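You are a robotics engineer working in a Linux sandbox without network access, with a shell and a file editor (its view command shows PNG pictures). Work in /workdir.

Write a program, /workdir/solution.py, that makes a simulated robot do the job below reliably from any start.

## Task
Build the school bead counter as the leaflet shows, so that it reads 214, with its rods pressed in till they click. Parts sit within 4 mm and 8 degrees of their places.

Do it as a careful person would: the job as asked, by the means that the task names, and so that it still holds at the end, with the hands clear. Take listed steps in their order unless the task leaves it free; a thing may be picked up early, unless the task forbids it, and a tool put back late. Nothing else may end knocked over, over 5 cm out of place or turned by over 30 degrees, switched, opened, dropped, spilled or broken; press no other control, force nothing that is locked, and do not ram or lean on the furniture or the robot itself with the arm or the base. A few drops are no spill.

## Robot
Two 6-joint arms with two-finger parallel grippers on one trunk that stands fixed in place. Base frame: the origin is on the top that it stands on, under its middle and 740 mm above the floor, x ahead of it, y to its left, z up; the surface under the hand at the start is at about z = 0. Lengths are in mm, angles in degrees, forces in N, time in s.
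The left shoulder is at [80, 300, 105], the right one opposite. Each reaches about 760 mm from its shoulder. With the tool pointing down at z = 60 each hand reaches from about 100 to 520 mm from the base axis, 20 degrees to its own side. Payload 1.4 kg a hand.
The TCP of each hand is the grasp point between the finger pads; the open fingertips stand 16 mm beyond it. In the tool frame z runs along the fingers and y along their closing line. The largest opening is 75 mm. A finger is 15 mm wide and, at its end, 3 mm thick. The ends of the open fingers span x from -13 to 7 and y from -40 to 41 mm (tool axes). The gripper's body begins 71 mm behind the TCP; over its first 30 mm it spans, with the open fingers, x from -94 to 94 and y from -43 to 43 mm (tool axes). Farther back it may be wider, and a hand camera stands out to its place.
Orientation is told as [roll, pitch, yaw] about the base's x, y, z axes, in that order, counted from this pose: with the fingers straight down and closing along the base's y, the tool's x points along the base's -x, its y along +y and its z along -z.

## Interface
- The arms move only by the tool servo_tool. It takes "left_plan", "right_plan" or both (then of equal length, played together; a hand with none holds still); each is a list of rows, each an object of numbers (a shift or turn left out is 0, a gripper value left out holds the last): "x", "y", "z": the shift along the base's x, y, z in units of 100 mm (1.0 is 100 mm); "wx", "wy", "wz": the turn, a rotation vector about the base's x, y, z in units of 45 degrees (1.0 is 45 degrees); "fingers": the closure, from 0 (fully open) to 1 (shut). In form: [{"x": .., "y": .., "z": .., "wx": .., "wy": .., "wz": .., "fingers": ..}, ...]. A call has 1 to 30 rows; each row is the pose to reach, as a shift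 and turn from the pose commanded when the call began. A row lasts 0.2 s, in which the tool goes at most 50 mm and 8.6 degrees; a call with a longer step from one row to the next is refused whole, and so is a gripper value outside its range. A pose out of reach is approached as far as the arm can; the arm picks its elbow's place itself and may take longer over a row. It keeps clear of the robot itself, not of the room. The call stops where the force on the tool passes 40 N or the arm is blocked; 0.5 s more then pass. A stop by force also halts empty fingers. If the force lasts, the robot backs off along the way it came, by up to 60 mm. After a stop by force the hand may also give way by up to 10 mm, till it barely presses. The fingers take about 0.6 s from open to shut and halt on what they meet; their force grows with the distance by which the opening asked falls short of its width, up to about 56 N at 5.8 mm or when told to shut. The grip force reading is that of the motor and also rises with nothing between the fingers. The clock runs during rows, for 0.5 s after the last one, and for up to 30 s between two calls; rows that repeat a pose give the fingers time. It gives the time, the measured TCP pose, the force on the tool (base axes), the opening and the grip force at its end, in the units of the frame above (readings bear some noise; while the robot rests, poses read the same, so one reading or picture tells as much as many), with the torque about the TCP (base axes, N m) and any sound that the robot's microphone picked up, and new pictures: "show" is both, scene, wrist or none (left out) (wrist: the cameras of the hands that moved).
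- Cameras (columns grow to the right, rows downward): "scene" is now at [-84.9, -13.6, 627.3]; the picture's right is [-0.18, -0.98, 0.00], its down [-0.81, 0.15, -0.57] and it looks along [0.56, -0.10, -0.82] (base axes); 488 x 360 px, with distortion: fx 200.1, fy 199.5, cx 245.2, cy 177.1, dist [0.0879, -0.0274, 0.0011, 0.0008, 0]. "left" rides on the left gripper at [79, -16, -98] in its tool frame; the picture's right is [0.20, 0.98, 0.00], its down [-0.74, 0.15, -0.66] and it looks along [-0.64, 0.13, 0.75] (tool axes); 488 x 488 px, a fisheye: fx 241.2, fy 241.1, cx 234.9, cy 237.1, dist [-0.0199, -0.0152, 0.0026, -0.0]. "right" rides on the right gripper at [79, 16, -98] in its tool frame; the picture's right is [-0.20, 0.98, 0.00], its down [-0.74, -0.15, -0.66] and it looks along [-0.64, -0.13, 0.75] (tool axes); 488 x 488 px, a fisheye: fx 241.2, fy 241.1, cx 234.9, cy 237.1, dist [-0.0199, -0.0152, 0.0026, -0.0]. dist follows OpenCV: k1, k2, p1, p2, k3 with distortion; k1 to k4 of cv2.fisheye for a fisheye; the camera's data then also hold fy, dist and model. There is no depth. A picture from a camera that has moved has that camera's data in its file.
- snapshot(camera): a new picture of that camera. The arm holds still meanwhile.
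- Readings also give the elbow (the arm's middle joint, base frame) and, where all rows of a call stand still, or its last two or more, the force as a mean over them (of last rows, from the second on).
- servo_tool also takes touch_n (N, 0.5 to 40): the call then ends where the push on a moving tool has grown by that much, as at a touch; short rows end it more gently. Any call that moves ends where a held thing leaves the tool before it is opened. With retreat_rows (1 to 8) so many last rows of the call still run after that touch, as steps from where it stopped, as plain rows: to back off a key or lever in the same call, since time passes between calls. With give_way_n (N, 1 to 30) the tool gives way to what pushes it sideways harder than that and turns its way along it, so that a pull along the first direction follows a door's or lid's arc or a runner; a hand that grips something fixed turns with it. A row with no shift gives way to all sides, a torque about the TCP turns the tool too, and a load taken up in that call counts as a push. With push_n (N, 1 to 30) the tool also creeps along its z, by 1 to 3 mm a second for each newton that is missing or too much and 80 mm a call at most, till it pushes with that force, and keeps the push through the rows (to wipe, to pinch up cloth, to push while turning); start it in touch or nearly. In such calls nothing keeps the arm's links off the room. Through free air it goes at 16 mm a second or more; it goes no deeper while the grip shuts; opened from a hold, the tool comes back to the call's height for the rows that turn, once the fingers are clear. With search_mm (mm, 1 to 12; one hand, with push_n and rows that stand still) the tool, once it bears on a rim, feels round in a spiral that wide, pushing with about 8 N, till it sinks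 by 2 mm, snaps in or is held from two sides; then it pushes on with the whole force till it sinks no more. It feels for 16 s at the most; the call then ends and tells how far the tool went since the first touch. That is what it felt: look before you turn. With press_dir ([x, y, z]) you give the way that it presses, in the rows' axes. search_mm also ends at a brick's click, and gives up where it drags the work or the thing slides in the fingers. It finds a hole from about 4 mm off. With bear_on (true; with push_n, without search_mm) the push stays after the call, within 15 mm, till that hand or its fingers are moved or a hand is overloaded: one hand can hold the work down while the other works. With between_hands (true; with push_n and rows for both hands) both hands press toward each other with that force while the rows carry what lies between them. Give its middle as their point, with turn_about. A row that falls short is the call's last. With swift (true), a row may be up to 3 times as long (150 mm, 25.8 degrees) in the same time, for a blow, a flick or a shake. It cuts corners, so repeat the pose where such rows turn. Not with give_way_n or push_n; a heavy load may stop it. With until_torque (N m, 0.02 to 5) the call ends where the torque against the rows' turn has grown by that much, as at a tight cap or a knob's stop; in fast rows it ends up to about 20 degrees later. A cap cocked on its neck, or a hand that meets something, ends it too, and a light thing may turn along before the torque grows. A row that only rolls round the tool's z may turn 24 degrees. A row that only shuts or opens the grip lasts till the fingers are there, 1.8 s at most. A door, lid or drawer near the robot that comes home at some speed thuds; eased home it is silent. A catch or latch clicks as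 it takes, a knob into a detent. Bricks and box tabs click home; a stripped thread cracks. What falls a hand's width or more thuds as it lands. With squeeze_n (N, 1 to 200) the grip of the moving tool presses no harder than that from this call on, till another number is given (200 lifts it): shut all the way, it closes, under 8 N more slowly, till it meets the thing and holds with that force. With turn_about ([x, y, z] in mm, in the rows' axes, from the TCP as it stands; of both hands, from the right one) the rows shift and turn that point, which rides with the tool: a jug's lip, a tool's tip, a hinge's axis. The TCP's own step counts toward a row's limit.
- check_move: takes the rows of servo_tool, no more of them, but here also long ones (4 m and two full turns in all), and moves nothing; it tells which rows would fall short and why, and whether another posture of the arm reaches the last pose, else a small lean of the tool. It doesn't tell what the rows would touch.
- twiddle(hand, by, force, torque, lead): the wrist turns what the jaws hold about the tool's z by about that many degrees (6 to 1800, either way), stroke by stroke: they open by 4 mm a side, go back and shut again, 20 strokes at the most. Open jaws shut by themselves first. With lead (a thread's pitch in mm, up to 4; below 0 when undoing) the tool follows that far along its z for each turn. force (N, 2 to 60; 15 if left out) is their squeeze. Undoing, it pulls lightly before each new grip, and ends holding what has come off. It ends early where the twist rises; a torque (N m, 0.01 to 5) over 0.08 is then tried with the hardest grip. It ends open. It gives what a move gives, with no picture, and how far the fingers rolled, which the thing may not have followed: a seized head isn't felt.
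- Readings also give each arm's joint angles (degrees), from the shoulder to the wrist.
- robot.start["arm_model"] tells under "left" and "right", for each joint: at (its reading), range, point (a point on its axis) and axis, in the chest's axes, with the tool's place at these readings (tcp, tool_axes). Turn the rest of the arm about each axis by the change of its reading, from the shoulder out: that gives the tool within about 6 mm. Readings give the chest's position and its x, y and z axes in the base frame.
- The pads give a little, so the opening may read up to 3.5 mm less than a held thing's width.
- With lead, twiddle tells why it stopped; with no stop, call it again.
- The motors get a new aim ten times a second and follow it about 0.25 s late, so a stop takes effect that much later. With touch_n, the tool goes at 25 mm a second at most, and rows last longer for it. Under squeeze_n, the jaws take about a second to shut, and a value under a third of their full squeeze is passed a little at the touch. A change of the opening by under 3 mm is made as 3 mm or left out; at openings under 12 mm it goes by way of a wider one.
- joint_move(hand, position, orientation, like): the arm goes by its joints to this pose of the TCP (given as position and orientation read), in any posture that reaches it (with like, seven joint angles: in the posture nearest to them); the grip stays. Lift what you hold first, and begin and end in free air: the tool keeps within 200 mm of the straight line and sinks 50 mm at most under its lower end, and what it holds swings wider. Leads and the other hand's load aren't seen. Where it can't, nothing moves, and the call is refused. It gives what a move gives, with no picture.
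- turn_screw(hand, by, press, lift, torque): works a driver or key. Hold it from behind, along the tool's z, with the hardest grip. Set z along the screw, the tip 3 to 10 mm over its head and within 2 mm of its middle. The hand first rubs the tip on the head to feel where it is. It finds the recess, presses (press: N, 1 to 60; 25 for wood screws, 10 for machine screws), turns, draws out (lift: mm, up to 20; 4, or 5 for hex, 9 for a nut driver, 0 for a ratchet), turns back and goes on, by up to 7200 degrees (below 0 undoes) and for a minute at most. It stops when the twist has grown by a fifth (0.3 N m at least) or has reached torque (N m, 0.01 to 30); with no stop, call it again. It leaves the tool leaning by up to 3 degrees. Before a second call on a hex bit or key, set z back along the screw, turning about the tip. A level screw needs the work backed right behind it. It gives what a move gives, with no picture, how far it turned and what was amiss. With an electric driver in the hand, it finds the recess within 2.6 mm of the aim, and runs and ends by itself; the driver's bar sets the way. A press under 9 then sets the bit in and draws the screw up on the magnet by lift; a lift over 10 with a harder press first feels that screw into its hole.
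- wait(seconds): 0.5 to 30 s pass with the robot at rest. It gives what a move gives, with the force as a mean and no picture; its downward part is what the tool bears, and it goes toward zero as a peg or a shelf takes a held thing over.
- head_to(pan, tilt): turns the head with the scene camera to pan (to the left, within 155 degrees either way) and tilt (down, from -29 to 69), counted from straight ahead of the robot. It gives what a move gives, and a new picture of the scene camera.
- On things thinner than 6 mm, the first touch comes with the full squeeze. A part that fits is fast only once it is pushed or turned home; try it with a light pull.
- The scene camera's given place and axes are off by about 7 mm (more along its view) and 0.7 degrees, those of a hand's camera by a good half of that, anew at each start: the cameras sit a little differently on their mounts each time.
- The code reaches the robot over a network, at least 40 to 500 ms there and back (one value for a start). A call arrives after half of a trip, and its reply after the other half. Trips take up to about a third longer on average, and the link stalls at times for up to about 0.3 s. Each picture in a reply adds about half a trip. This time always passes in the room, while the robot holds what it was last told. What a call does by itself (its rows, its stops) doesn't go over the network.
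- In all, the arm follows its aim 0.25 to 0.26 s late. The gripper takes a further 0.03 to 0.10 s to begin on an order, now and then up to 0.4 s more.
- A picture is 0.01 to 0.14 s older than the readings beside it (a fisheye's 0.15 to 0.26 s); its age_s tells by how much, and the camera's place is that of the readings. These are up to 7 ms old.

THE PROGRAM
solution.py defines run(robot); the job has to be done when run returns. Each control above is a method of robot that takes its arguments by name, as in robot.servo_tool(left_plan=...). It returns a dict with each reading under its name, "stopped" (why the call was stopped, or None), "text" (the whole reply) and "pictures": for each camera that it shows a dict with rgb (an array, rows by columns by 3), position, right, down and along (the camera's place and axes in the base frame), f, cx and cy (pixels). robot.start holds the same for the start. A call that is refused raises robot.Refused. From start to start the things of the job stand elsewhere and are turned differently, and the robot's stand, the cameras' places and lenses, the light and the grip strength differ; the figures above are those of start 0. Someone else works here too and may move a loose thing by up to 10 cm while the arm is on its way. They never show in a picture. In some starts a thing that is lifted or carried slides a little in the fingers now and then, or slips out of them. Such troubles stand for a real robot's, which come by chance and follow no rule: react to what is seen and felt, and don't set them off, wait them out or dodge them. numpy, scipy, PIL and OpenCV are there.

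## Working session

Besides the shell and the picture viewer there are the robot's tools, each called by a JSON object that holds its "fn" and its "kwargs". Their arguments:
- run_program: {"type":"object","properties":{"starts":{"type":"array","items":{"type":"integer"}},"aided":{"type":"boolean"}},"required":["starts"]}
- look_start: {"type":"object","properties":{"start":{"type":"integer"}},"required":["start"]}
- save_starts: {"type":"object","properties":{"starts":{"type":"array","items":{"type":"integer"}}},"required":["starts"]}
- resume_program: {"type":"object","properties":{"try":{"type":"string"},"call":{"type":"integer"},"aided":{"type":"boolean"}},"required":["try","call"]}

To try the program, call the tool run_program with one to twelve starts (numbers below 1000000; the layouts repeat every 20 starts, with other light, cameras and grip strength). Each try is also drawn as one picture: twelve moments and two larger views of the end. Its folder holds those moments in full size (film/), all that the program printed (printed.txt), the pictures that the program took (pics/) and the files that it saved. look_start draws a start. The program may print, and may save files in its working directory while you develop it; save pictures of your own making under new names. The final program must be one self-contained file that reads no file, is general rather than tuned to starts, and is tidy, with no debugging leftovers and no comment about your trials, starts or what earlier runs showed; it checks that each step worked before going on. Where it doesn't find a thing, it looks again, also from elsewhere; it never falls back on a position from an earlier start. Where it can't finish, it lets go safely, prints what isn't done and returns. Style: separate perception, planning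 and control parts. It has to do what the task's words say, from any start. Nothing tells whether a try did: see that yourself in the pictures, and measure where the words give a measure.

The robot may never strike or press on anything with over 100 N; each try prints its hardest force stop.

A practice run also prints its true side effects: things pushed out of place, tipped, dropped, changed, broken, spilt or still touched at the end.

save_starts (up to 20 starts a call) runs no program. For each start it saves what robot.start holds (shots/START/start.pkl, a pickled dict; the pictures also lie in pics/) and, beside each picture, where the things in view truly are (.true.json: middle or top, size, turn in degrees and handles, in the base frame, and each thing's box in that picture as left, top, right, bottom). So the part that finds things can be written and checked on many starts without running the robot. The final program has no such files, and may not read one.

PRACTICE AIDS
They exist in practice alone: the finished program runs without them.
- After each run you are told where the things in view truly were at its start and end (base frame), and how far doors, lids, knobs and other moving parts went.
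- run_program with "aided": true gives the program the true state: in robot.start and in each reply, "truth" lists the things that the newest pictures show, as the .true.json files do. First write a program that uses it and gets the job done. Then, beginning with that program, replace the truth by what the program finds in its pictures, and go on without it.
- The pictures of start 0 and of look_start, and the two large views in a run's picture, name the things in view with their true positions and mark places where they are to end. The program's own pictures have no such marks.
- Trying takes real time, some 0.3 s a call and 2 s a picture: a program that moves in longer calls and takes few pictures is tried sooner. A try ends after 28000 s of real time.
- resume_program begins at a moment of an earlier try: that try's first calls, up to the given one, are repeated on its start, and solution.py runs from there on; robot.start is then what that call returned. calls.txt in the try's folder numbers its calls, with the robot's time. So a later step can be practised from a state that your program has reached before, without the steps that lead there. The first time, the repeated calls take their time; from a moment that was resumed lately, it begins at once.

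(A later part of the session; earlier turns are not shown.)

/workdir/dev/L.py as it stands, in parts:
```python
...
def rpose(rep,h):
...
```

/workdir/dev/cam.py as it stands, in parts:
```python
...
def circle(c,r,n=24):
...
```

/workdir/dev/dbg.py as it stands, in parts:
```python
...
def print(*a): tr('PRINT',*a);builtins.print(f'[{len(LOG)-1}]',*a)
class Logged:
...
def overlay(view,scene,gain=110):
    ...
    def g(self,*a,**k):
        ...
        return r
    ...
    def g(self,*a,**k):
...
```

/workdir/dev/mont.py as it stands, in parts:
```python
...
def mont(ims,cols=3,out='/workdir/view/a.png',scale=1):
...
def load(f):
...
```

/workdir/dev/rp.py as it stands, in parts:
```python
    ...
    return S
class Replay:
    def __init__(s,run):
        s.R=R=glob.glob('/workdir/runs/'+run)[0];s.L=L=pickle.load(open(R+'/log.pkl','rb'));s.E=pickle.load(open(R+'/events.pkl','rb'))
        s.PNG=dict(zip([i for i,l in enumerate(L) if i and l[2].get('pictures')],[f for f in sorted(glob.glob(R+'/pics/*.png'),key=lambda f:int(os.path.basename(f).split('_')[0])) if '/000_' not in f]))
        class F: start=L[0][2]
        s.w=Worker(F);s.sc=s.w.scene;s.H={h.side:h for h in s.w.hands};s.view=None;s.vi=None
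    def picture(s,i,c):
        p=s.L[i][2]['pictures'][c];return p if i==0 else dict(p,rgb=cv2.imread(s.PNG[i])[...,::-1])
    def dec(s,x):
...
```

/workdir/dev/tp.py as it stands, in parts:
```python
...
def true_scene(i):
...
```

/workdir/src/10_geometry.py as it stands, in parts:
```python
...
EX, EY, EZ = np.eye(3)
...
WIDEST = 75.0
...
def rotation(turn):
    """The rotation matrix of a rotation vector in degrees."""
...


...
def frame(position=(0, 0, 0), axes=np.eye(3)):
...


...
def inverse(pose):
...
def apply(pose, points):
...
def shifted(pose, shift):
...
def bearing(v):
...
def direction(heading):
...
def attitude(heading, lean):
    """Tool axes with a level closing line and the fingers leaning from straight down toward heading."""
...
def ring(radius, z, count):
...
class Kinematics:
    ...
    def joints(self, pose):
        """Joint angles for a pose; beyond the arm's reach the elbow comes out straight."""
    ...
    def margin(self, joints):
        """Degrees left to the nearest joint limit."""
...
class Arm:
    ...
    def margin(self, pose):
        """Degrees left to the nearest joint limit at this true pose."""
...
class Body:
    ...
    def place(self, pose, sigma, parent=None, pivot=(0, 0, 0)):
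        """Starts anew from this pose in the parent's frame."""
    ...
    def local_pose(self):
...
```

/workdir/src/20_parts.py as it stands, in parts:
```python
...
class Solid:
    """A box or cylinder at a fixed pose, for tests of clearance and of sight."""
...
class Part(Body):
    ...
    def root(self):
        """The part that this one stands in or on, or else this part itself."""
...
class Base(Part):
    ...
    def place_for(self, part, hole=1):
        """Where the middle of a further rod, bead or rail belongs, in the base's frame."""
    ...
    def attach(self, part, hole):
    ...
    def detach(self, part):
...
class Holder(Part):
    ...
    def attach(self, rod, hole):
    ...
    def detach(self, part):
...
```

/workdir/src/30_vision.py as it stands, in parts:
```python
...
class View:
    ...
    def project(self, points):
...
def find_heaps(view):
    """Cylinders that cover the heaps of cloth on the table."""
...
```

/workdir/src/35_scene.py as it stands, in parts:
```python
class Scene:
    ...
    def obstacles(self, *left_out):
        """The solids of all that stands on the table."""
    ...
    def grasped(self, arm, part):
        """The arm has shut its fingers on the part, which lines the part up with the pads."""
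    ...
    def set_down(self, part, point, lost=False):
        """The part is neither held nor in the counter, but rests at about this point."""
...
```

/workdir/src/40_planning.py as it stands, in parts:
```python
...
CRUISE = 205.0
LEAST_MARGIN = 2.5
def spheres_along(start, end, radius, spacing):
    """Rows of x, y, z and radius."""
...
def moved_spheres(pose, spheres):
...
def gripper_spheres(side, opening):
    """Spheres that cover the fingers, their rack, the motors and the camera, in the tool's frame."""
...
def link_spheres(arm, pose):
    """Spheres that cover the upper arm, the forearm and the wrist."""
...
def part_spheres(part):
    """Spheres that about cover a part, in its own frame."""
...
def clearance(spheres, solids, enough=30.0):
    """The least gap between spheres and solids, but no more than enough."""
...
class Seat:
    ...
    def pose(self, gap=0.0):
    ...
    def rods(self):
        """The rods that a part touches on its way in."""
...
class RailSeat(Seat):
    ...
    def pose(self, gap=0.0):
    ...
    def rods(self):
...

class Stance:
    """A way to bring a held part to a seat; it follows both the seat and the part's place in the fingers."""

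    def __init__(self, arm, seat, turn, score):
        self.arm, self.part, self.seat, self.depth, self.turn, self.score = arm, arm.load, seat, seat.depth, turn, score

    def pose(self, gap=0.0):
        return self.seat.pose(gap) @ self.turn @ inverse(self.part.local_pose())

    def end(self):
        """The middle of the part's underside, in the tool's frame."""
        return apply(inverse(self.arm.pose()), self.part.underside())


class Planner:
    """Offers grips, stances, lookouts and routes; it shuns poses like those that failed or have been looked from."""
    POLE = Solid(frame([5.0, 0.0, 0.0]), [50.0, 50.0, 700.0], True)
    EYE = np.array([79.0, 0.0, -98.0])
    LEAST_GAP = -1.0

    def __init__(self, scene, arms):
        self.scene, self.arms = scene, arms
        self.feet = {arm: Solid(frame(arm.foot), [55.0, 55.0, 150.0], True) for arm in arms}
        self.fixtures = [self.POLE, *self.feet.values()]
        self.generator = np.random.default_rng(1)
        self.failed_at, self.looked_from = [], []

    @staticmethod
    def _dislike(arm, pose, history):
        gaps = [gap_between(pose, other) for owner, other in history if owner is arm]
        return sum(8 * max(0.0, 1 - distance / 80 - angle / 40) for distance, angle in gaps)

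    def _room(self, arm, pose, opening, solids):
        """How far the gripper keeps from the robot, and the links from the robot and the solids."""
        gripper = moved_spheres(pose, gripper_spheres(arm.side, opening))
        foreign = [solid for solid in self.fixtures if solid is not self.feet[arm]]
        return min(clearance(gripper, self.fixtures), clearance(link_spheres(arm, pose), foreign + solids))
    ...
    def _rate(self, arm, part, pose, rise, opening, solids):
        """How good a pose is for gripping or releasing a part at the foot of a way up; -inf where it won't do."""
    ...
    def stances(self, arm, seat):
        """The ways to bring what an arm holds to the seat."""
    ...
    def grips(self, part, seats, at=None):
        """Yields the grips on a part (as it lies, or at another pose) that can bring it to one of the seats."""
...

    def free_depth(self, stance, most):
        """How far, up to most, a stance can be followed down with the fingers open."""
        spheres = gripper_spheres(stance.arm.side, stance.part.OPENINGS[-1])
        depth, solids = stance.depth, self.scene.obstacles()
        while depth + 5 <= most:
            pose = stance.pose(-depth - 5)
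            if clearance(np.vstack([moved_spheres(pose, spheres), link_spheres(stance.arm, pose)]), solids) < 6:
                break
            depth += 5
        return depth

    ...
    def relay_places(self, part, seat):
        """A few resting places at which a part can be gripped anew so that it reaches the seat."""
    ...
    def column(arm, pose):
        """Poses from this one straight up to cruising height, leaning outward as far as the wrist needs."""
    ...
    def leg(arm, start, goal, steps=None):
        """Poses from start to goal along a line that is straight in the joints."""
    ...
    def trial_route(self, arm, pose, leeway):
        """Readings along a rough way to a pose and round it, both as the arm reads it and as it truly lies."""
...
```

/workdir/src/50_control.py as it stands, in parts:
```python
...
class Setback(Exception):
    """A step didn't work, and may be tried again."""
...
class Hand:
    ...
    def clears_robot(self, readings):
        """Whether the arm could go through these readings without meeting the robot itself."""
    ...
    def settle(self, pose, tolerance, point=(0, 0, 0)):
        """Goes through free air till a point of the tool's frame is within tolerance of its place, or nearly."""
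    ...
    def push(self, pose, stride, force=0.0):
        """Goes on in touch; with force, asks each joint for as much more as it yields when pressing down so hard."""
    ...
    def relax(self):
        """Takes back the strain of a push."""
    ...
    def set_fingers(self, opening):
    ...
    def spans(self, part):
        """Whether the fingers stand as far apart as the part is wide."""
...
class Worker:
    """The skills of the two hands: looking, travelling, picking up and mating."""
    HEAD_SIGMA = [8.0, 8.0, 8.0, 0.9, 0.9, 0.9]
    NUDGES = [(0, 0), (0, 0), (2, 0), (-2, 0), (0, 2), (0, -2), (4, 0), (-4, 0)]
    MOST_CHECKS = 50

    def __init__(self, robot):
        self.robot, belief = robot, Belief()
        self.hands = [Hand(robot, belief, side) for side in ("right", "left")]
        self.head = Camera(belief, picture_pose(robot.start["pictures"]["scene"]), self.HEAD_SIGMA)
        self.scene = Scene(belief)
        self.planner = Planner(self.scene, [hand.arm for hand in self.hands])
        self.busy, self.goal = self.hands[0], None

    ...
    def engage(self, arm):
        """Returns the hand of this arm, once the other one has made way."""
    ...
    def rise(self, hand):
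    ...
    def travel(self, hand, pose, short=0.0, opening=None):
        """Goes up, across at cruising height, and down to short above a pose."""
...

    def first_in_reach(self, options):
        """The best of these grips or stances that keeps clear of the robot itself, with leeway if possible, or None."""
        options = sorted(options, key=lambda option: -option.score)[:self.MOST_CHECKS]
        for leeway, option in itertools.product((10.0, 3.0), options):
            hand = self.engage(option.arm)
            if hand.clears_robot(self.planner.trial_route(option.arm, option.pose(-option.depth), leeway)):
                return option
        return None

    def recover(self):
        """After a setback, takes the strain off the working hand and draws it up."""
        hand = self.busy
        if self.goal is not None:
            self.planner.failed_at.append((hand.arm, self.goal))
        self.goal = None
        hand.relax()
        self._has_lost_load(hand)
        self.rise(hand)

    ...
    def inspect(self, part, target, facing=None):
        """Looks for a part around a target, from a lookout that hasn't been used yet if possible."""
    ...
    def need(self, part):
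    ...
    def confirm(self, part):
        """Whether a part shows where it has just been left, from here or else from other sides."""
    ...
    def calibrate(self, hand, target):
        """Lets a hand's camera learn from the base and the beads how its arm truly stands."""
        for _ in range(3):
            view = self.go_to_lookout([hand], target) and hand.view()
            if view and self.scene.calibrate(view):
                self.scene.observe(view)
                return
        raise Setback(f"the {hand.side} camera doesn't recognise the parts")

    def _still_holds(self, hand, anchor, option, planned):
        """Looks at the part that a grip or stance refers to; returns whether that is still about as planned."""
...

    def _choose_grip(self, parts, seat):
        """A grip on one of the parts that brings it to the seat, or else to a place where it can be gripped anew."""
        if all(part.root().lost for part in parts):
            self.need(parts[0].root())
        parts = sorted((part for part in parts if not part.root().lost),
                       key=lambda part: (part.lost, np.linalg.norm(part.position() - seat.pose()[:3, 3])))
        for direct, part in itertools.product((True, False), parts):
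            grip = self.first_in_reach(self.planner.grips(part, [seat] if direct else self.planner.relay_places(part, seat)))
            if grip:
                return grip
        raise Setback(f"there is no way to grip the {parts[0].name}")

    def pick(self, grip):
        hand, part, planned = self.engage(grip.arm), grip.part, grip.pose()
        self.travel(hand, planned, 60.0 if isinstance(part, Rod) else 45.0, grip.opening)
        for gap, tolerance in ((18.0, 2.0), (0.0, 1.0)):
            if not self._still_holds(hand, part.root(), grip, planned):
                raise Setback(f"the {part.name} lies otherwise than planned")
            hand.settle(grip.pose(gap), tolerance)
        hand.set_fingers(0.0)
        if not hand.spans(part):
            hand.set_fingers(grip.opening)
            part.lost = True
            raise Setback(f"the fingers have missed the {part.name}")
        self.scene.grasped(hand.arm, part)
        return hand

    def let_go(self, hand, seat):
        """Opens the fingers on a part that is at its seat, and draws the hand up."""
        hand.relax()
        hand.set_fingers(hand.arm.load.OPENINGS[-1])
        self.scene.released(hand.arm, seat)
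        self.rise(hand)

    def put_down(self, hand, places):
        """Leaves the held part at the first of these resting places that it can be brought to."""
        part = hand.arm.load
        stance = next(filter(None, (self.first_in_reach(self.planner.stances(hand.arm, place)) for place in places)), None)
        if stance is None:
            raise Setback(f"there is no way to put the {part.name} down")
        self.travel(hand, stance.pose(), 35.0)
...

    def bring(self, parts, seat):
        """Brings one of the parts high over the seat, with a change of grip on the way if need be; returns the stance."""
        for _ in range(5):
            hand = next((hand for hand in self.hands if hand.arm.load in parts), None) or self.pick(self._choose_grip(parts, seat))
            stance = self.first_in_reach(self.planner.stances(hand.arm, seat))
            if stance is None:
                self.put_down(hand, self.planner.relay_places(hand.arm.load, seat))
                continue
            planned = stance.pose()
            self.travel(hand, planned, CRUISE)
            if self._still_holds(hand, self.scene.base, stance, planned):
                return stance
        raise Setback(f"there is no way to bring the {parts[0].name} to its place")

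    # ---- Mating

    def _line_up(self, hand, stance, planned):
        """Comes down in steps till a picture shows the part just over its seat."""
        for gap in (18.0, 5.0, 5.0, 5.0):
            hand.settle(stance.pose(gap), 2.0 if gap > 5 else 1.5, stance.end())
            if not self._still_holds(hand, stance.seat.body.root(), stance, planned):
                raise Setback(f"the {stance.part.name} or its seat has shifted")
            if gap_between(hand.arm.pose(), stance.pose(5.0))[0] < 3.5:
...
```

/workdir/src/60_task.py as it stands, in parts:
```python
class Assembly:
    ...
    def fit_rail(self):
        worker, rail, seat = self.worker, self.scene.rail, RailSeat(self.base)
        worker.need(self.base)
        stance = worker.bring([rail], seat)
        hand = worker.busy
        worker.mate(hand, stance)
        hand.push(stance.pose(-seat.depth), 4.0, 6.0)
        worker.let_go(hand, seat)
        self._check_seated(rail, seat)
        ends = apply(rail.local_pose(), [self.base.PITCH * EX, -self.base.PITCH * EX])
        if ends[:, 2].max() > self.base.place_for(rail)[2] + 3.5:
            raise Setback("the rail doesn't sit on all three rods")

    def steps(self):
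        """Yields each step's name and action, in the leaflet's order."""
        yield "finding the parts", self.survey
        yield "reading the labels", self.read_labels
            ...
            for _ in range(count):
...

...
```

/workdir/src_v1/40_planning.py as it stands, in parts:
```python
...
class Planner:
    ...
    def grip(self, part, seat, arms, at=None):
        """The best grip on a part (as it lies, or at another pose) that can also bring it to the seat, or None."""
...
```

```bash
cd /workdir; sed -i 's/^class Replay:/import L as _L;_L.fit_parts=fit_parts\nclass Replay:/' dev/rp.py; grep -H "chosen" runs/01[12]_*/trace.txt | grep -v "rejected 0" | grep -v NoneType | cut -c1-150; awk -F'[][ ]' '$2>=296 && $2<=365' runs/012_start27/trace.txt | cut -c1-250
```

```text
runs/011_start3/trace.txt:[143 205s] chosen Grip r [138. 223.  18.] L40 d68 m19 59.0 rejected 14
runs/011_start3/trace.txt:[277 399s] chosen Grip r [195. 262.  23.] L30 d-1 m16 73.4 rejected 5
runs/012_start16/trace.txt:[147 281s] chosen Grip r [135. 164.  19.] L25 d84 m13 77.3 rejected 2
runs/012_start19/trace.txt:[153 217s] chosen Grip r [121. 189.  18.] L35 d67 m34 68.8 rejected 13
runs/012_start20/trace.txt:[152 274s] chosen Grip r [110. 149.  19.] L25 d51 m40 73.2 rejected 2
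runs/012_start6/trace.txt:[166 249s] chosen Grip r [135. 230.  18.] L40 d68 m11 54.9 rejected 5
runs/012_start9/trace.txt:[128 184s] chosen Grip l [126. 230.  20.] L-25 d47 m22 39.0 rejected 3
[296 487s] look B99/r91/r96/r93/R99/R99/Y99/G99/G95 bt99 | G [ 214.  -116.8   75.6] e[-10.   -2.8  -0.4] seat [-1.2 -0.1  0.1 -0.  -0.   0. ] sense 7.0
[296 487s] == setting the rail on
[297 487s] overview [('B', [257.0, -157.0]), ('bt', [252.0, 99.0]), ('rt', [256.0, -393.0]), ('RL', [264.0, -388.0])]
[298 495s] lookout r [ 235. -347.  215.] L27 d-38 m7 at [ 263.8 -387.5   13. ]
[299 495s] look B95 rt99/H99 RL97 | RL [ 257.9 -385.6   13. ] e[-11.1  -2.6   0. ] sense 7.0
[300 495s] chosen Grip r [ 259. -340.   26.] L20 d100 m14 36.6 rejected 0
[300 495s] PICK rail r [ 259. -340.   26.] L20 d100 m14 o 34
[304 509s] look B97/r99/r99/R91/R99/Y95 rt93/H99 RL98 | RL [ 257.6 -384.    13. ] e[-11.4  -1.    0. ] sense 7.0
[306 512s] look B90/R54/Y87 rt93/H99 RL97 | RL [ 257.8 -383.8   13. ] e[-11.2  -0.8   0. ] sense 7.0
[308 515s] grasped 25.2 [47.9 -0.  -4.3] [-19.6   0.  -53.8]
[309 515s] chosen Stance r [ 291. -190.  181.] L20 d-69 m7 15.8 rejected 0
[314 530s] look RL*98 B99/Y99 rt99/H97 | B [ 256.2 -155.3   15. ] e[-11.8  -1.3   0. ] | RL [ 260.4 -158.8  195.2] e[-9.6 -1.8  0.2] held [-0.3 -0.1 -0.2 -0.1  0.6 -0.4] sense 7.0
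[316 533s] look RL*98 B99/Y99 rt99/H99 | B [ 256.4 -155.3   15. ] e[-11.6  -1.3   0. ] | RL [ 255.3 -157.6  186.2] e[-10.7  -1.6   0.2] held [-0.3 -0.1 -0.2 -0.1  0.5 -0.4] sense 7.0
[318 535s] look RL*98 B99/Y99 rt99/H99 | B [ 256.6 -155.4   15. ] e[-11.4  -1.4   0. ] | RL [ 257.6 -157.6  175. ] e[-9.4 -1.6  1. ] held [-0.2 -0.1 -0.3 -0.1  0.6 -0.4] sense 7.0
[321 540s] push 0 rest [0.3 0.  3.2] F [-0.1  0.1 -0.9] w 25.2
[321 540s] entered [-0.2 -0.1 -8.9]
[322 542s] push 6.0 rest [-1.1  0.7 -0.7] F [0.  0.1 5.2] w 25.2
[326 546s] look B99/RL99/Y99 rt99/H99 | RL [ 257.5 -156.2  161.6] e[-10.5  -1.2   2.6] seat [-1.2 -0.1  2.6 -0.3 -1.5 -1.4] sense 7.0
[326 546s] PRINT setting the rail on: the rail doesn't sit on all three rods
[329 554s] chosen Grip l [ 234. -134.  174.] L33 d24 m30 75.5 rejected 0
[329 554s] PICK rail l [ 234. -134.  174.] L33 d24 m30 o 50
[332 563s] look B98/RL99/r96/Y99/G99/G58 rt94/H99 | B [ 257.1 -155.6   15. ] e[-10.9  -1.6   0. ] sense 7.0
[335 566s] look B99/RL94/r97/Y99/G99/G64 rt!50/H99 rt!51/H99 rt!52/H99 rt!21/H67 | B [ 257.2 -155.4   15. ] e[-10.8  -1.4   0. ] sense 7.0
[339 573s] grasped 25.0 [-19.1   0.   31.7] [-33.    0.  -46.9]
[340 573s] chosen Stance l [ 232. -133.  184.] L35 d26 m31 24.2 rejected 0
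[343 576s] look RL*97 B99/r95/r92/R99/Y99/G99/G79 rt80/H96 | B [ 257.5 -155.3   15. ] e[-10.5  -1.3   0. ] | RL [ 259.6 -155.7  189.4] e[-8.4 -1.7  0.4] held [-0.4  0.3 -0.  -0.8 -0.1 -0.4] sense 7.0
[346 579s] look RL*97 B99/r95/r92/Y99/G99/G93 rt68/H99 | B [ 257.6 -155.2   15. ] e[-10.4  -1.2   0. ] | RL [ 257.  -155.1  186.1] e[-9.  -2.1  0.1] held [-0.4  0.2  0.  -0.8 -0.1 -0.3] sense 7.0
[348 582s] look RL*97 B99/r94/r98/Y99/G99/G81 rt!55/H99 rt!59/H99 rt!55/H99 rt!21/H55 | B [ 257.6 -155.3   15. ] e[-10.4  -1.3   0. ] | RL [ 256.3 -155.3  174. ] e[-9.7 -2.3  1. ] held [-0.4  0.2  0.1 -0.7 -0.1 -0.2] sense 7.0
[354 591s] push 0 rest [ 0.9 -1.2  2.1] F [-0.5 -0.6 -0.1] w 25.0
[354 591s] entered [-1.5  0.5 -9.9]
[355 593s] push 6.0 rest [ 0.5 -0.9 -0.8] F [-0.3  0.   4.7] w 25.0
[359 597s] look B93/RL!45/r99/G95/G62 rt87/H99 | RL [ 255.4 -154.9  160.1] e[-12.6   1.1   1.1] seat [ 1.8  1.3  1.1  1.   0.2 -0.4] sense 7.0
[360 601s] lookout l [ 235. -110.  213.] L27 d1 m13 at [ 255.4 -154.9  160.1]
[361 601s] look B91/RL!30/r59/r76/r99/R99/R99/Y97/G99/G99 rt99/H98 | RL [ 256.6 -155.5  159.6] e[-11.4   0.5   0.6] seat [ 1.1  1.1  0.6  0.6  0.5 -0.3] sense 7.0
[362 606s] lookout l [ 261. -107.  214.] L34 d-33 m16 at [ 256.6 -155.5  159.6]
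[363 606s] look B89/RL68/r94/r84/r99/R99/R99/Y93/G99/G89 rt99/H93 | RL [ 257.1 -155.7  159.2] e[-10.9   0.3   0.2] seat [ 0.5  0.9  0.2  0.7  0.4 -0.1] sense 7.0
[363 606s] PRINT The bead counter is built and reads 214.
[363 606s] == clearing the hands
```

```bash
cd /workdir; python3 - <<'E'
p='src/40_planning.py';s=open(p).read()

s=s.replace('''class Stance:
    """A way to bring a held part''','''class Drag(Grip):
    """A way to draw a bead along the table by the shut fingertips, set into its hole."""
    TIP = np.array(list(itertools.product((-7.0, 5.0), (-3.2, 3.2), (16.0,))))

    def __init__(self, arm, bead, axes, way):
        heights = self.TIP @ axes[2]
        corner = self.TIP[heights < heights.min() + 1.5].mean(0)
        super().__init__(arm, bead, inverse(bead.pose()) @ frame(bead.position() + bead.half[2] * EZ - axes @ corner, axes), 0, 0.0)
        self.way = way


class Stance:
    """A way to bring a held part''')

s=s.replace('''    EYE = np.array([79.0, 0.0, -98.0])
''','''    TABLE = Solid(frame(-50 * EZ), [900.0, 900.0, 50.0])
    EYE = np.array([79.0, 0.0, -98.0])
''')

s=s.replace('''    def free_depth(self, stance, most):''','''    def _ways_out(self, bead):
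        """The few best straight ways along which a bead can slide to a roomier place."""
        def room(way):
            spheres = moved_spheres(shifted(bead.pose(), way), part_spheres(bead))
            return clearance(spheres, self.fixtures, 100.0) / 3 + clearance(spheres, solids, 20.0) - np.linalg.norm(way) / 15

        def is_free(way):
            gaps = [clearance(spheres_along(start, start + share * way, bead.half[0], 5.0), solids, 3.0) for share in (0, 1)]
            return gaps[1] > gaps[0] - 1 and 120 < start[0] + way[0] < 340

        start, solids = bead.position(), self.scene.obstacles(bead)
        ways = [length * direction(heading) for length in (25, 50, 75, 100) for heading in range(0, 360, 15)]
        return sorted((way for way in ways if room(way) > room(0 * way) + 3 and is_free(way)), key=room)[:-7:-1]

    def drags(self, part):
        """Yields ways to drag a bead out of a place that is too tight for a grip."""
        solids = self.scene.obstacles(part) + [self.TABLE]
        attitudes = [attitude(heading, lean) @ rotation(EZ * roll)
                     for heading in range(0, 360, 20) for lean in (20, 32, 44) for roll in range(0, 360, 30)]
        for rank, way in enumerate(self._ways_out(part) if isinstance(part, Bead) else []):
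            for arm, axes in itertools.product(self.arms, attitudes):
                drag = Drag(arm, part, axes, way)
                scores = (self._rate(arm, part, shifted(drag.pose(-2.0), share * way), 20.0, 0, solids) for share in (0, 0.5, 1))
                scores = list(itertools.takewhile(np.isfinite, scores))
                if len(scores) == 3:
                    drag.score = min(scores) - rank
                    yield drag

    def free_depth(self, stance, most):''')

old=s[s.index("    @staticmethod\n    def column(arm, pose):"):s.index("    @staticmethod\n    def leg(")]
new='''    def column(self, arm, pose):
        """Poses from this one up to cruising height, leaning and moving outward as far as the wrist and the foot need."""
        def merit(option):
            return min(arm.margin(option), LEAST_MARGIN) + min(self._room(arm, option, WIDEST, []), room) / 3

        out, room = direction(bearing(pose[:3, 3] - arm.foot)), min(self._room(arm, pose, WIDEST, []), 15.0)
        poses, count = [pose], int(np.ceil((CRUISE - pose[2, 3]) / 18))
        for _ in range(count):
            position, axes = poses[-1][:3, 3] + (CRUISE - pose[2, 3]) / count * EZ, poses[-1][:3, :3]
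            options = [frame(position + reach * out, rotation(np.cross(out, EZ) * lean) @ axes)
                       for reach in ((0, 10, 20) if len(poses) > 1 else (0,)) for lean in range(8)]
            best = next((option for option in options if merit(option) > LEAST_MARGIN + room / 3 - 0.3), None)
            best = max(options, key=merit) if best is None else best
            if arm.margin(best) < min(1.0, arm.margin(pose)):
                break
            poses.append(best)
        return poses

'''
s=s.replace(old,new)
open(p,'w').write(s)
E
cd dev; cat > m4.py <<'E'
# how well does my room predict the robot's own verdict, on all logged check_move rows
from tp import *
import re
sc,arms,pl=true_scene(9);A={a.side:a for a in arms};rows=[]
for f in glob.glob('/workdir/runs/01[012]_*/log.pkl'):
    L=pickle.load(open(f,'rb'));last={}
    for n,k,r in L:
        if n!='check_move':
            for h in A:
                if h+'_position' in r: last[h]=rpose(r,h)
            continue
        h=list(k)[0][:-5];plan=k[h+'_plan'];t=r['text'];m=re.search(r'\(row (\d+): the arm would meet the robot',t)
        if not m: continue
        P=lambda w:frame(last[h][:3,3]+100*np.array([w['x'],w['y'],w['z']]),rotation(45*np.array([w['wx'],w['wy'],w['wz']]))@last[h][:3,:3])
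        p=P(plan[int(m[1])-1]);arm=A[h];g=moved_spheres(p,gripper_spheres(h,50));ls=link_spheres(arm,p);up=ls[ls[:,3]==36]
        d=(np.linalg.norm(g[:,None,:3]-up[:,:3],axis=2)-g[:,3:]-36)
        short_=re.search(r'short by ([\d.]+)',t)[1]
        rows.append((h[0],tuple(p[:3,3].round()),round(pl._room(arm,p,50,[])),round(d.min()),short_,tuple(arm.kinematics.joints(p).round())))
for r in sorted(set(rows),key=lambda r:-r[2])[:40]: print(*[np.array(x) if isinstance(x,tuple) else x for x in r])
E
python3 m4.py
```

```text
l [114. 167.  23.] 30 57 4.0 [-80. -38. 153.  52.  23.  64.]
l [106. 158.  22.] 30 68 9.0 [-78. -32. 151.  51.  19.  64.]
l [100. 139.  25.] 30 70 5.0 [-93. -31. 151.  49.  31.  73.]
r [134. 208.  19.] 28 229 6.0 [77. 39. 81. 32. 26. 39.]
l [186. 255.  44.] 26 51 17.0 [-26. -37. 147.  62.  19.  72.]
l [100. 166.  19.] 25 49 10.0 [-90. -42. 156.  50.  26.  56.]
r [128. 216.  44.] 24 229 22.0 [77. 37. 79. 32. 28. 38.]
l [184. 255.  27.] 24 50 35.0 [-31. -42. 154.  55.  22.  61.]
r [134. 221.  18.] 23 221 4.0 [75. 46. 69. 43. 34. 53.]
r [138. 220.  18.] 23 231 5.0 [76. 40. 80. 29. 27. 37.]
l [176. 256.  27.] 22 46 7.0 [-20. -38. 152.  56.  11.  52.]
l [124. 218. 107.] 21 33 5.0 [-24. -11. 127.  86. -10.  25.]
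l [183. 254.  43.] 20 45 32.0 [-39. -45. 151.  60.  28.  68.]
r [135. 227.  18.] 20 220 5.0 [75. 48. 66. 44. 34. 53.]
l [125. 196.  53.] 19 36 16.0 [ -48.  -30.  142.   74.  -22. -103.]
r [134. 208.  21.] 18 222 11.0 [78. 42. 73. 41. 22. 40.]
l [175. 256.  27.] 18 47 12.0 [-26. -42. 153.  57.  17.  58.]
r [133. 206.  17.] 18 235 13.0 [79. 35. 88. 23. 16. 24.]
r [119. 219.  28.] 17 222 14.0 [76. 43. 71. 41. 35. 54.]
r [137. 231.  18.] 17 219 5.0 [75. 49. 63. 45. 34. 53.]
l [116. 198.  35.] 17 43 7.0 [-59. -35. 148.  61.  11.  57.]
r [134. 226.  18.] 16 231 11.0 [77. 41. 78. 29. 26. 36.]
r [134. 226.  18.] 16 231 12.0 [77. 41. 78. 29. 26. 36.]
r [129. 227.  18.] 15 221 9.0 [76. 47. 67. 43. 34. 52.]
r [136. 219.  18.] 15 237 13.0 [78. 36. 87. 20. 17. 21.]
l [106. 199.  19.] 15 34 14.0 [-63. -37. 153.  56.   9.  46.]
r [128. 227.  18.] 15 221 10.0 [76. 47. 67. 43. 34. 52.]
r [136. 233.  23.] 14 218 4.0 [75. 49. 62. 46. 33. 54.]
l [115. 200.  35.] 13 33 7.0 [-65. -41. 151.  60.  13.  47.]
l [164. 281.  19.] 13 35 5.0 [  1. -33. 152.  58.   3.  44.]
r [136. 225.  18.] 13 214 7.0 [76. 50. 60. 50. 29. 53.]
l [164. 281.  19.] 13 35 6.0 [  1. -33. 152.  58.   3.  44.]
r [137. 221.  18.] 13 225 10.0 [77. 43. 72. 37. 23. 37.]
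r [127. 226.  18.] 13 232 18.0 [77. 41. 79. 28. 26. 35.]
l [115. 201.  34.] 12 34 26.0 [-72. -44. 152.  60.  19.  53.]
l [114. 198.  35.] 12 39 29.0 [-67. -34. 148.  66.  18.  80.]
l [164. 281.  19.] 12 35 5.0 [  1. -33. 152.  58.   3.  44.]
r [135. 230.  18.] 12 231 11.0 [77. 42. 76. 30. 26. 36.]
l [115. 199.  35.] 12 40 27.0 [-66. -38. 149.  63.  16.  64.]
r [127. 226.  18.] 12 231 17.0 [77. 41. 79. 29. 26. 35.]
```

```bash
cd /workdir/dev; cat > m4.py <<'E'
from tp import *
import re
sc,arms,pl=true_scene(9);A={a.side:a for a in arms};bad=[];ok=[]
def feats(h,p):
    arm=A[h];g=moved_spheres(p,gripper_spheres(h,50));ls=link_spheres(arm,p);up=ls[ls[:,3]==36];lo=ls[ls[:,3]==45]
    d=(np.linalg.norm(g[:,None,:3]-up[:,:3],axis=2)-g[:,3:]-36)
    other=[f for a,f in pl.feet.items() if a is not arm]
    return [clearance(g,[pl.feet[arm]],99),clearance(g,other,99),clearance(g,[pl.POLE],99),clearance(lo,[pl.feet[arm]],99),clearance(ls,[pl.POLE]+other,99),d.min(),*arm.kinematics.joints(p)[1:3]]
for f in glob.glob('/workdir/runs/01[012]_*/log.pkl'):
    L=pickle.load(open(f,'rb'));last={};seen=set()
    for n,k,r in L:
        if n!='check_move':
            for h in A:
                if h+'_position' in r: last[h]=rpose(r,h)
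            continue
        h=list(k)[0][:-5];plan=k[h+'_plan'];t=r['text'];m=re.search(r'\(row (\d+): the arm would meet the robot',t)
        P=lambda w:frame(last[h][:3,3]+100*np.array([w['x'],w['y'],w['z']]),rotation(45*np.array([w['wx'],w['wy'],w['wz']]))@last[h][:3,:3])
        if m: p=P(plan[int(m[1])-1]);bad.append([h=='left',*p[:3,3],*feats(h,p),float(re.search(r'short by ([\d.]+)',t)[1])])
        elif 'every' in t:
            for w in plan[-9:]: p=P(w);ok.append([h=='left',*p[:3,3],*feats(h,p),0])
np.set_printoptions(precision=0,suppress=True,threshold=99999)
bad=np.unique(np.round(bad),axis=0);ok=np.unique(np.round(ok),axis=0)
print('side xyz | grip-own grip-other grip-pole low-own links-foreign grip-upper | sh el | short')
sel=bad[(bad[:,4:7].min(1)>10)&(bad[:,-1]<15)];print(sel[::max(1,len(sel)//36)])
for c in range(4,10): print('ok min col',c);print(ok[np.argsort(ok[:,c])[:3]])
E
python3 m4.py
```

```text
side xyz | grip-own grip-other grip-pole low-own links-foreign grip-upper | sh el | short
[[  0. 119. 219.  28.  99.  17.  99.  99.  31. 222.  43.  71.  14.]
 [  0. 128. 227.  18.  99.  15.  99.  99.  32. 221.  47.  67.  10.]
 [  0. 129. 227.  18.  99.  15.  99.  99.  32. 221.  47.  67.   9.]
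 [  0. 130. 229.  18.  99.  11.  99.  99.  36. 201.  57.  47.   5.]
 [  0. 133. 206.  17.  99.  21.  86.  99.  18. 235.  35.  88.  13.]
 [  0. 134. 208.  19.  99.  28.  99.  99.  28. 229.  39.  81.   6.]
 [  0. 134. 208.  21.  99.  18.  99.  99.  23. 222.  42.  73.  11.]
 [  0. 134. 221.  18.  99.  23.  99.  99.  35. 221.  46.  69.   4.]
 [  0. 134. 226.  18.  99.  16.  99.  99.  28. 231.  41.  78.  11.]
 [  0. 134. 226.  18.  99.  16.  99.  99.  28. 231.  41.  78.  12.]
 [  0. 135. 227.  18.  99.  20.  99.  99.  36. 220.  48.  66.   5.]
 [  0. 135. 230.  18.  99.  12.  99.  99.  28. 231.  42.  76.  11.]
 [  0. 136. 219.  18.  99.  15.  90.  99.  21. 237.  36.  87.  13.]
 [  0. 136. 225.  18.  99.  13.  99.  99.  29. 214.  50.  60.   7.]
 [  0. 136. 233.  23.  99.  14.  99.  99.  33. 218.  49.  62.   4.]
 [  0. 137. 221.  18.  99.  13.  99.  99.  26. 225.  43.  72.  10.]
 [  0. 137. 231.  18.  99.  17.  99.  99.  36. 219.  49.  63.   5.]
 [  0. 137. 232.  40.  99.  11.  99.  99.  28. 227.  41.  72.   4.]
 [  0. 138. 220.  18.  99.  23.  99.  99.  31. 231.  40.  80.   5.]
 [  1. 100. 139.  25.  52.  99.  66.  49.  71.  70. -31. 151.   5.]
 [  1. 100. 166.  19.  25.  99.  91.  22.  99.  49. -42. 156.  10.]
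 [  1. 106. 158.  22.  42.  99.  86.  47.  90.  68. -32. 151.   9.]
 [  1. 106. 199.  19.  15.  99.  99.  29.  99.  34. -37. 153.  14.]
 [  1. 114. 167.  23.  34.  99.  98.  33.  99.  57. -38. 153.   4.]
 [  1. 115. 200.  35.  13.  99.  99.  35.  99.  33. -41. 151.   7.]
 [  1. 116. 198.  35.  17.  99.  99.  44.  99.  43. -35. 148.   7.]
 [  1. 124. 218. 107.  21.  99.  99.  99.  99.  33. -11. 127.   5.]
 [  1. 164. 281.  19.  12.  99.  99.  34.  99.  35. -33. 152.   5.]
 [  1. 164. 281.  19.  13.  99.  99.  35.  99.  35. -33. 152.   5.]
 [  1. 164. 281.  19.  13.  99.  99.  35.  99.  35. -33. 152.   6.]
 [  1. 175. 256.  27.  18.  99.  99.  27.  99.  47. -42. 153.  12.]
 [  1. 176. 256.  27.  22.  99.  99.  35.  99.  46. -38. 152.   7.]]
ok min col 4
[[  1. 126. 240.  20.   1.  99.  99.  86.  99.   9.  -2. 142.   0.]
 [  1. 116. 230.  20.   7.  99.  99.  80.  99.  17.  -3. 143.   0.]
 [  1. 118. 229.  28.   9.  99.  99.  90.  99.  18.   0. 140.   0.]]
ok min col 5
[[  0. 120. 210.  31.  99.  10.  99.  99.  28. 208.  47.  62.   0.]
 [  0. 110. 200.  31.  99.  11.  99.  99.  24. 211.  44.  68.   0.]
 [  0. 137. 235.  23.  99.  12.  99.  99.  38. 195.  61.  39.   0.]]
ok min col 6
[[  1. 158. -45. 145.  99.  99.  14.  99.  40. 144.   9.  90.   0.]
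 [  0. 170.   7.  23.  99.  99.  14.  99.  53. 149.   9. 119.   0.]
 [  0. 160.  -3.  23.  99.  99.  15.  99.  47. 141.   6. 122.   0.]]
ok min col 7
[[  1. 162. 191.  19.  35.  99.  95.  31.  99.  57. -38. 155.   0.]
 [  1. 191. 328.  23.  25.  99.  99.  35.  99.  54. -36. 152.   0.]
 [  1. 152. 181.  19.  39.  99.  84.  35.  99.  59. -35. 154.   0.]]
ok min col 8
[[  0. 100. 149.  19.  99.  35.  75.  99.   2. 218.  34.  84.   0.]
 [  0. 110. 159.  19.  99.  29.  89.  99.   9. 216.  37.  80.   0.]
 [  0. 110. 139.  19.  99.  48.  73.  99.  10. 218.  33.  87.   0.]]
ok min col 9
[[   0.  137. -208.  139.   25.   99.   99.   99.   99.   -4.  -47.  130.    0.]
 [   0.  138. -207.  139.   25.   99.   99.   99.   99.   -3.  -47.  130.    0.]
 [   0.  127. -200.  139.   24.   99.   99.   99.   99.   -1.  -48.  130.    0.]]
```

```bash
cd /workdir; python3 - <<'E'
p='src/50_control.py';s=open(p).read()

old=s[s.index("    def first_in_reach(self, options):"):s.index("    def recover(self):")]
new='''    def first_in_reach(self, options, leeways=LEEWAYS):
        """The best of these grips or stances that keeps clear of the robot itself by one of the leeways, or None."""
        options = sorted(options, key=lambda option: -option.score)[:self.MOST_CHECKS]
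        for leeway, option in itertools.product(leeways, options):
            hand = self.engage(option.arm)
            if hand.clears_robot(self.planner.trial_route(option.arm, option.pose(-option.depth), leeway)):
                return option
        return None

'''
s=s.replace(old,new)
s=s.replace("    MOST_CHECKS = 50\n","    LEEWAYS = (10.0, 3.0)\n    MOST_CHECKS = 40\n")

old=s[s.index("    def _choose_grip(self, parts, seat):"):s.index("    def let_go(self, hand, seat):")]
new='''    def _choose_grip(self, parts, seat):
        """A grip on one of the parts that brings it to the seat, or else a grip or drag that takes it to a better place."""
        if all(part.root().lost for part in parts):
            self.need(parts[0].root())
        parts = sorted((part for part in parts if not part.root().lost),
                       key=lambda part: (part.lost, np.linalg.norm(part.position() - seat.pose()[:3, 3])))
        offers = (lambda part: self.planner.grips(part, [seat]),
                  lambda part: self.planner.grips(part, self.planner.relay_places(part, seat)),
                  self.planner.drags)
        for leeway, offer, part in itertools.product(self.LEEWAYS, offers, parts):
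            grip = self.first_in_reach(offer(part), [leeway])
            if grip:
                return grip
        raise Setback(f"there is no way to grip the {parts[0].name}")

    def _reach_for(self, grip):
        """Brings the fingers to a part in steps, looking before each; returns the hand."""
        hand, part, planned = self.engage(grip.arm), grip.part, grip.pose()
        self.travel(hand, planned, 60.0 if isinstance(part, Rod) else 45.0, grip.opening)
        for gap, tolerance in ((18.0, 2.0), (0.0, 1.0)):
            if not self._still_holds(hand, part.root(), grip, planned):
                raise Setback(f"the {part.name} lies otherwise than planned")
            hand.settle(grip.pose(gap), tolerance)
        return hand

    def pick(self, grip):
        hand, part = self._reach_for(grip), grip.part
        hand.set_fingers(0.0)
        if not hand.spans(part):
            hand.set_fingers(grip.opening)
            part.lost = True
            raise Setback(f"the fingers have missed the {part.name}")
        self.scene.grasped(hand.arm, part)

    def drag(self, drag):
        hand, bead, start = self._reach_for(drag), drag.part, drag.pose(-drag.PRESS)
        for share in np.linspace(0, 1, int(np.linalg.norm(drag.way) / 20) + 2):
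            hand.push(shifted(start, share * drag.way), 5.0, 2.0)
        hand.relax()
        self.scene.set_down(bead, bead.position() + drag.way)
        self.rise(hand)
        self.confirm(bead)

'''
s=s.replace(old,new)

old=s[s.index("    def bring(self, parts, seat):"):s.index("    # ---- Mating")]
new='''    def take(self, parts, seat):
        """Gets one of the parts into a hand; returns that hand."""
        for _ in range(4):
            for hand in self.hands:
                if hand.arm.load in parts:
                    return hand
            grip = self._choose_grip(parts, seat)
            (self.drag if isinstance(grip, Drag) else self.pick)(grip)
        raise Setback(f"the {parts[0].name} can't be got at")

    def bring(self, parts, seat):
        """Brings one of the parts high over the seat, with a change of grip on the way if need be; returns the stance."""
        for _ in range(5):
            hand = self.take(parts, seat)
            stance = self.first_in_reach(self.planner.stances(hand.arm, seat))
            if stance is None:
                self.put_down(hand, self.planner.relay_places(hand.arm.load, seat))
                continue
            planned = stance.pose()
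            self.travel(hand, planned, CRUISE)
            if self._still_holds(hand, self.scene.base, stance, planned):
                return stance
        raise Setback(f"there is no way to bring the {parts[0].name} to its place")

'''
s=s.replace(old,new)
open(p,'w').write(s)

p='src/40_planning.py';s=open(p).read()
old=s[s.index("class Drag(Grip):"):s.index("class Stance:")]
new='''class Drag(Grip):
    """A way to draw a bead along the table: the shut fingertips start just over its hole and go PRESS deeper."""
    TIP = np.array(list(itertools.product((-7.0, 5.0), (-3.2, 3.2), (16.0,))))
    PRESS = 7.0

    def __init__(self, arm, bead, axes, way):
        heights = self.TIP @ axes[2]
        corner = self.TIP[heights < heights.min() + 1.5].mean(0)
        pose = frame(bead.position() + (bead.half[2] + 2.0) * EZ - axes @ corner, axes)
        super().__init__(arm, bead, inverse(bead.pose()) @ pose, 0, 0.0)
        self.way = way


'''
s=s.replace(old,new).replace("shifted(drag.pose(-2.0), share * way)","shifted(drag.pose(-4.0), share * way)")
open(p,'w').write(s)

p='src/60_task.py';s=open(p).read()
old=s[s.index("        ends = apply(rail.local_pose()"):s.index("    def steps(self):")]
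new='''        for _ in range(3):
            ends = apply(rail.local_pose(), [self.base.PITCH * EX, -self.base.PITCH * EX])
            if ends[:, 2].max() < self.base.place_for(rail)[2] + 3.5:
                return
            worker.inspect(rail, rail.position())
        raise Setback("the rail doesn't sit on all three rods")

'''
s=s.replace(old,new);open(p,'w').write(s)
E
cd dev; cat > m5.py <<'E'
from tp import *
for spec in sys.argv[1:]:
    i,*xy=map(int,spec.split(','));sc,arms,pl=true_scene(i);base=sc.base
    for hole in range(3):
        r=sc.rods[hole];sc.holder.detach(r);base.attach(r,hole)
    b=min(sc.beads,key=lambda b:np.linalg.norm(b.position()-[60,300,0]))
    if xy: sc.set_down(b,np.array([*xy,0.]))
    t0=time.time();print(spec,b.position(),'ways',[w[:2].round().tolist() for w in pl._ways_out(b)])
    D=sorted(pl.drags(b),key=lambda d:-d.score);print('  n',len(D),'%.0fs'%(time.time()-t0))
    for d in D[:40:8]:
        P=d.pose();col=pl.column(d.arm,P)
        print('   ',d.arm.side,round(d.score,1),d.way[:2].round(),'z',P[:3,2].round(2),'q',d.arm.kinematics.joints(P).round(),'room',round(pl._room(d.arm,P,0,[])),'top',col[-1][:3,3].round(),'minroom',round(min(pl._room(d.arm,c,0,[]) for c in col)))
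E
python3 m5.py 16 19 3 6,113,336 9
```

```text
16 [151.  287.    6.5] ways [[50.0, 87.0], [72.0, 19.0], [100.0, 0.0], [48.0, 13.0], [75.0, 0.0], [53.0, 53.0]]
  n 269 10s
    right 21.7 [100.   0.] z [-0.12  0.68 -0.72] q [ 75.  49.  66.  24.  17. -12.] room 25 top [152. 280. 205.] minroom 25
    left 20.2 [100.   0.] z [-0.26  0.46 -0.85] q [-22.  -3. 138.  71.  19.  57.] room 30 top [222. 268. 205.] minroom 30
    right 19.7 [75.  0.] z [-0.12  0.68 -0.72] q [ 75.  49.  66.  24.  17. -12.] room 25 top [152. 280. 205.] minroom 25
    left 19.3 [50. 87.] z [-0.12 -0.68 -0.72] q [ 49.   9. 143.  67. -21.  23.] room 20 top [162. 292. 101.] minroom 20
    left 18.9 [72. 19.] z [-0.26  0.22 -0.94] q [-35. -14. 144.  70.   2. -65.] room 18 top [223. 284. 205.] minroom 18
19 [168.  283.    6.5] ways [[48.0, 13.0], [26.0, 97.0], [43.0, 25.0], [25.0, 43.0], [22.0, 12.0], [19.0, 72.0]]
  n 303 12s
    right 24.0 [48. 13.] z [ 0.12  0.68 -0.72] q [ 77.  44.  74.  17.   2. -28.] room 27 top [167. 276. 205.] minroom 27
    left 22.1 [48. 13.] z [-0.26  0.46 -0.85] q [-26.   4. 134.  69.  17.  31.] room 23 top [224. 266. 205.] minroom 23
    left 21.4 [48. 13.] z [-0.26 -0.22 -0.94] q [ -9. -16. 141.  68. -15. -73.] room 30 top [200. 276. 205.] minroom 30
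    left 20.8 [48. 13.] z [-0.32 -0.12 -0.94] q [-15. -16. 141.  71. -11. -86.] room 30 top [199. 275. 205.] minroom 30
    left 20.3 [43. 25.] z [-0.17  0.3  -0.94] q [-38. -10. 142.  66.   8. -51.] room 30 top [230. 277. 205.] minroom 30
3 [117.  221.    6.5] ways []
  n 0 0s
6,113,336 [113.  336.    6.5] ways [[87.0, 50.0], [71.0, 71.0], [50.0, 87.0], [26.0, 97.0], [65.0, 37.0], [53.0, 53.0]]
  n 0 5s
9 [120.  227.    6.5] ways []
  n 0 0s
```

```bash
cd /workdir/dev; cat > z4.py <<'E'
from rp import *
rp=Replay('012_start6');ims=[]
def draw(v,extra=[]):
    im=overlay(v,[],sc=2)
    for f in((60,300),(60,-300)):
        for r,z,c in((40,0,(0,255,0)),(40,50,(0,255,0)),(55,50,(0,255,255)),(55,150,(0,255,255))):
            for u in v.project(ring(r,z,60)+[*f,0]+rp.sc.belief.mean[rp.H['left' if f[1]>0 else 'right'].arm.shift]): cv2.circle(im,tuple((u*2).astype(int)),1,c,-1)
    for h in find_heaps(v):
        for u in v.project(ring(h.half[0],30,30)+h.pose[:3,3]): cv2.circle(im,tuple((u*2).astype(int)),1,(255,0,255),-1)
    return im
for name,i,args,r in rp:
    if name in('overview','first_overview') and i<12 or name=='observe' and i in(4,) or name=='observe' and 160<i<175 and len(ims)<6: ims.append(draw(rp.view));print(i,name)
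    if i>175: break
mont(ims,3,scale=.65)
E
python3 z4.py
```

```text
0 first_overview
4 observe
169 observe
```

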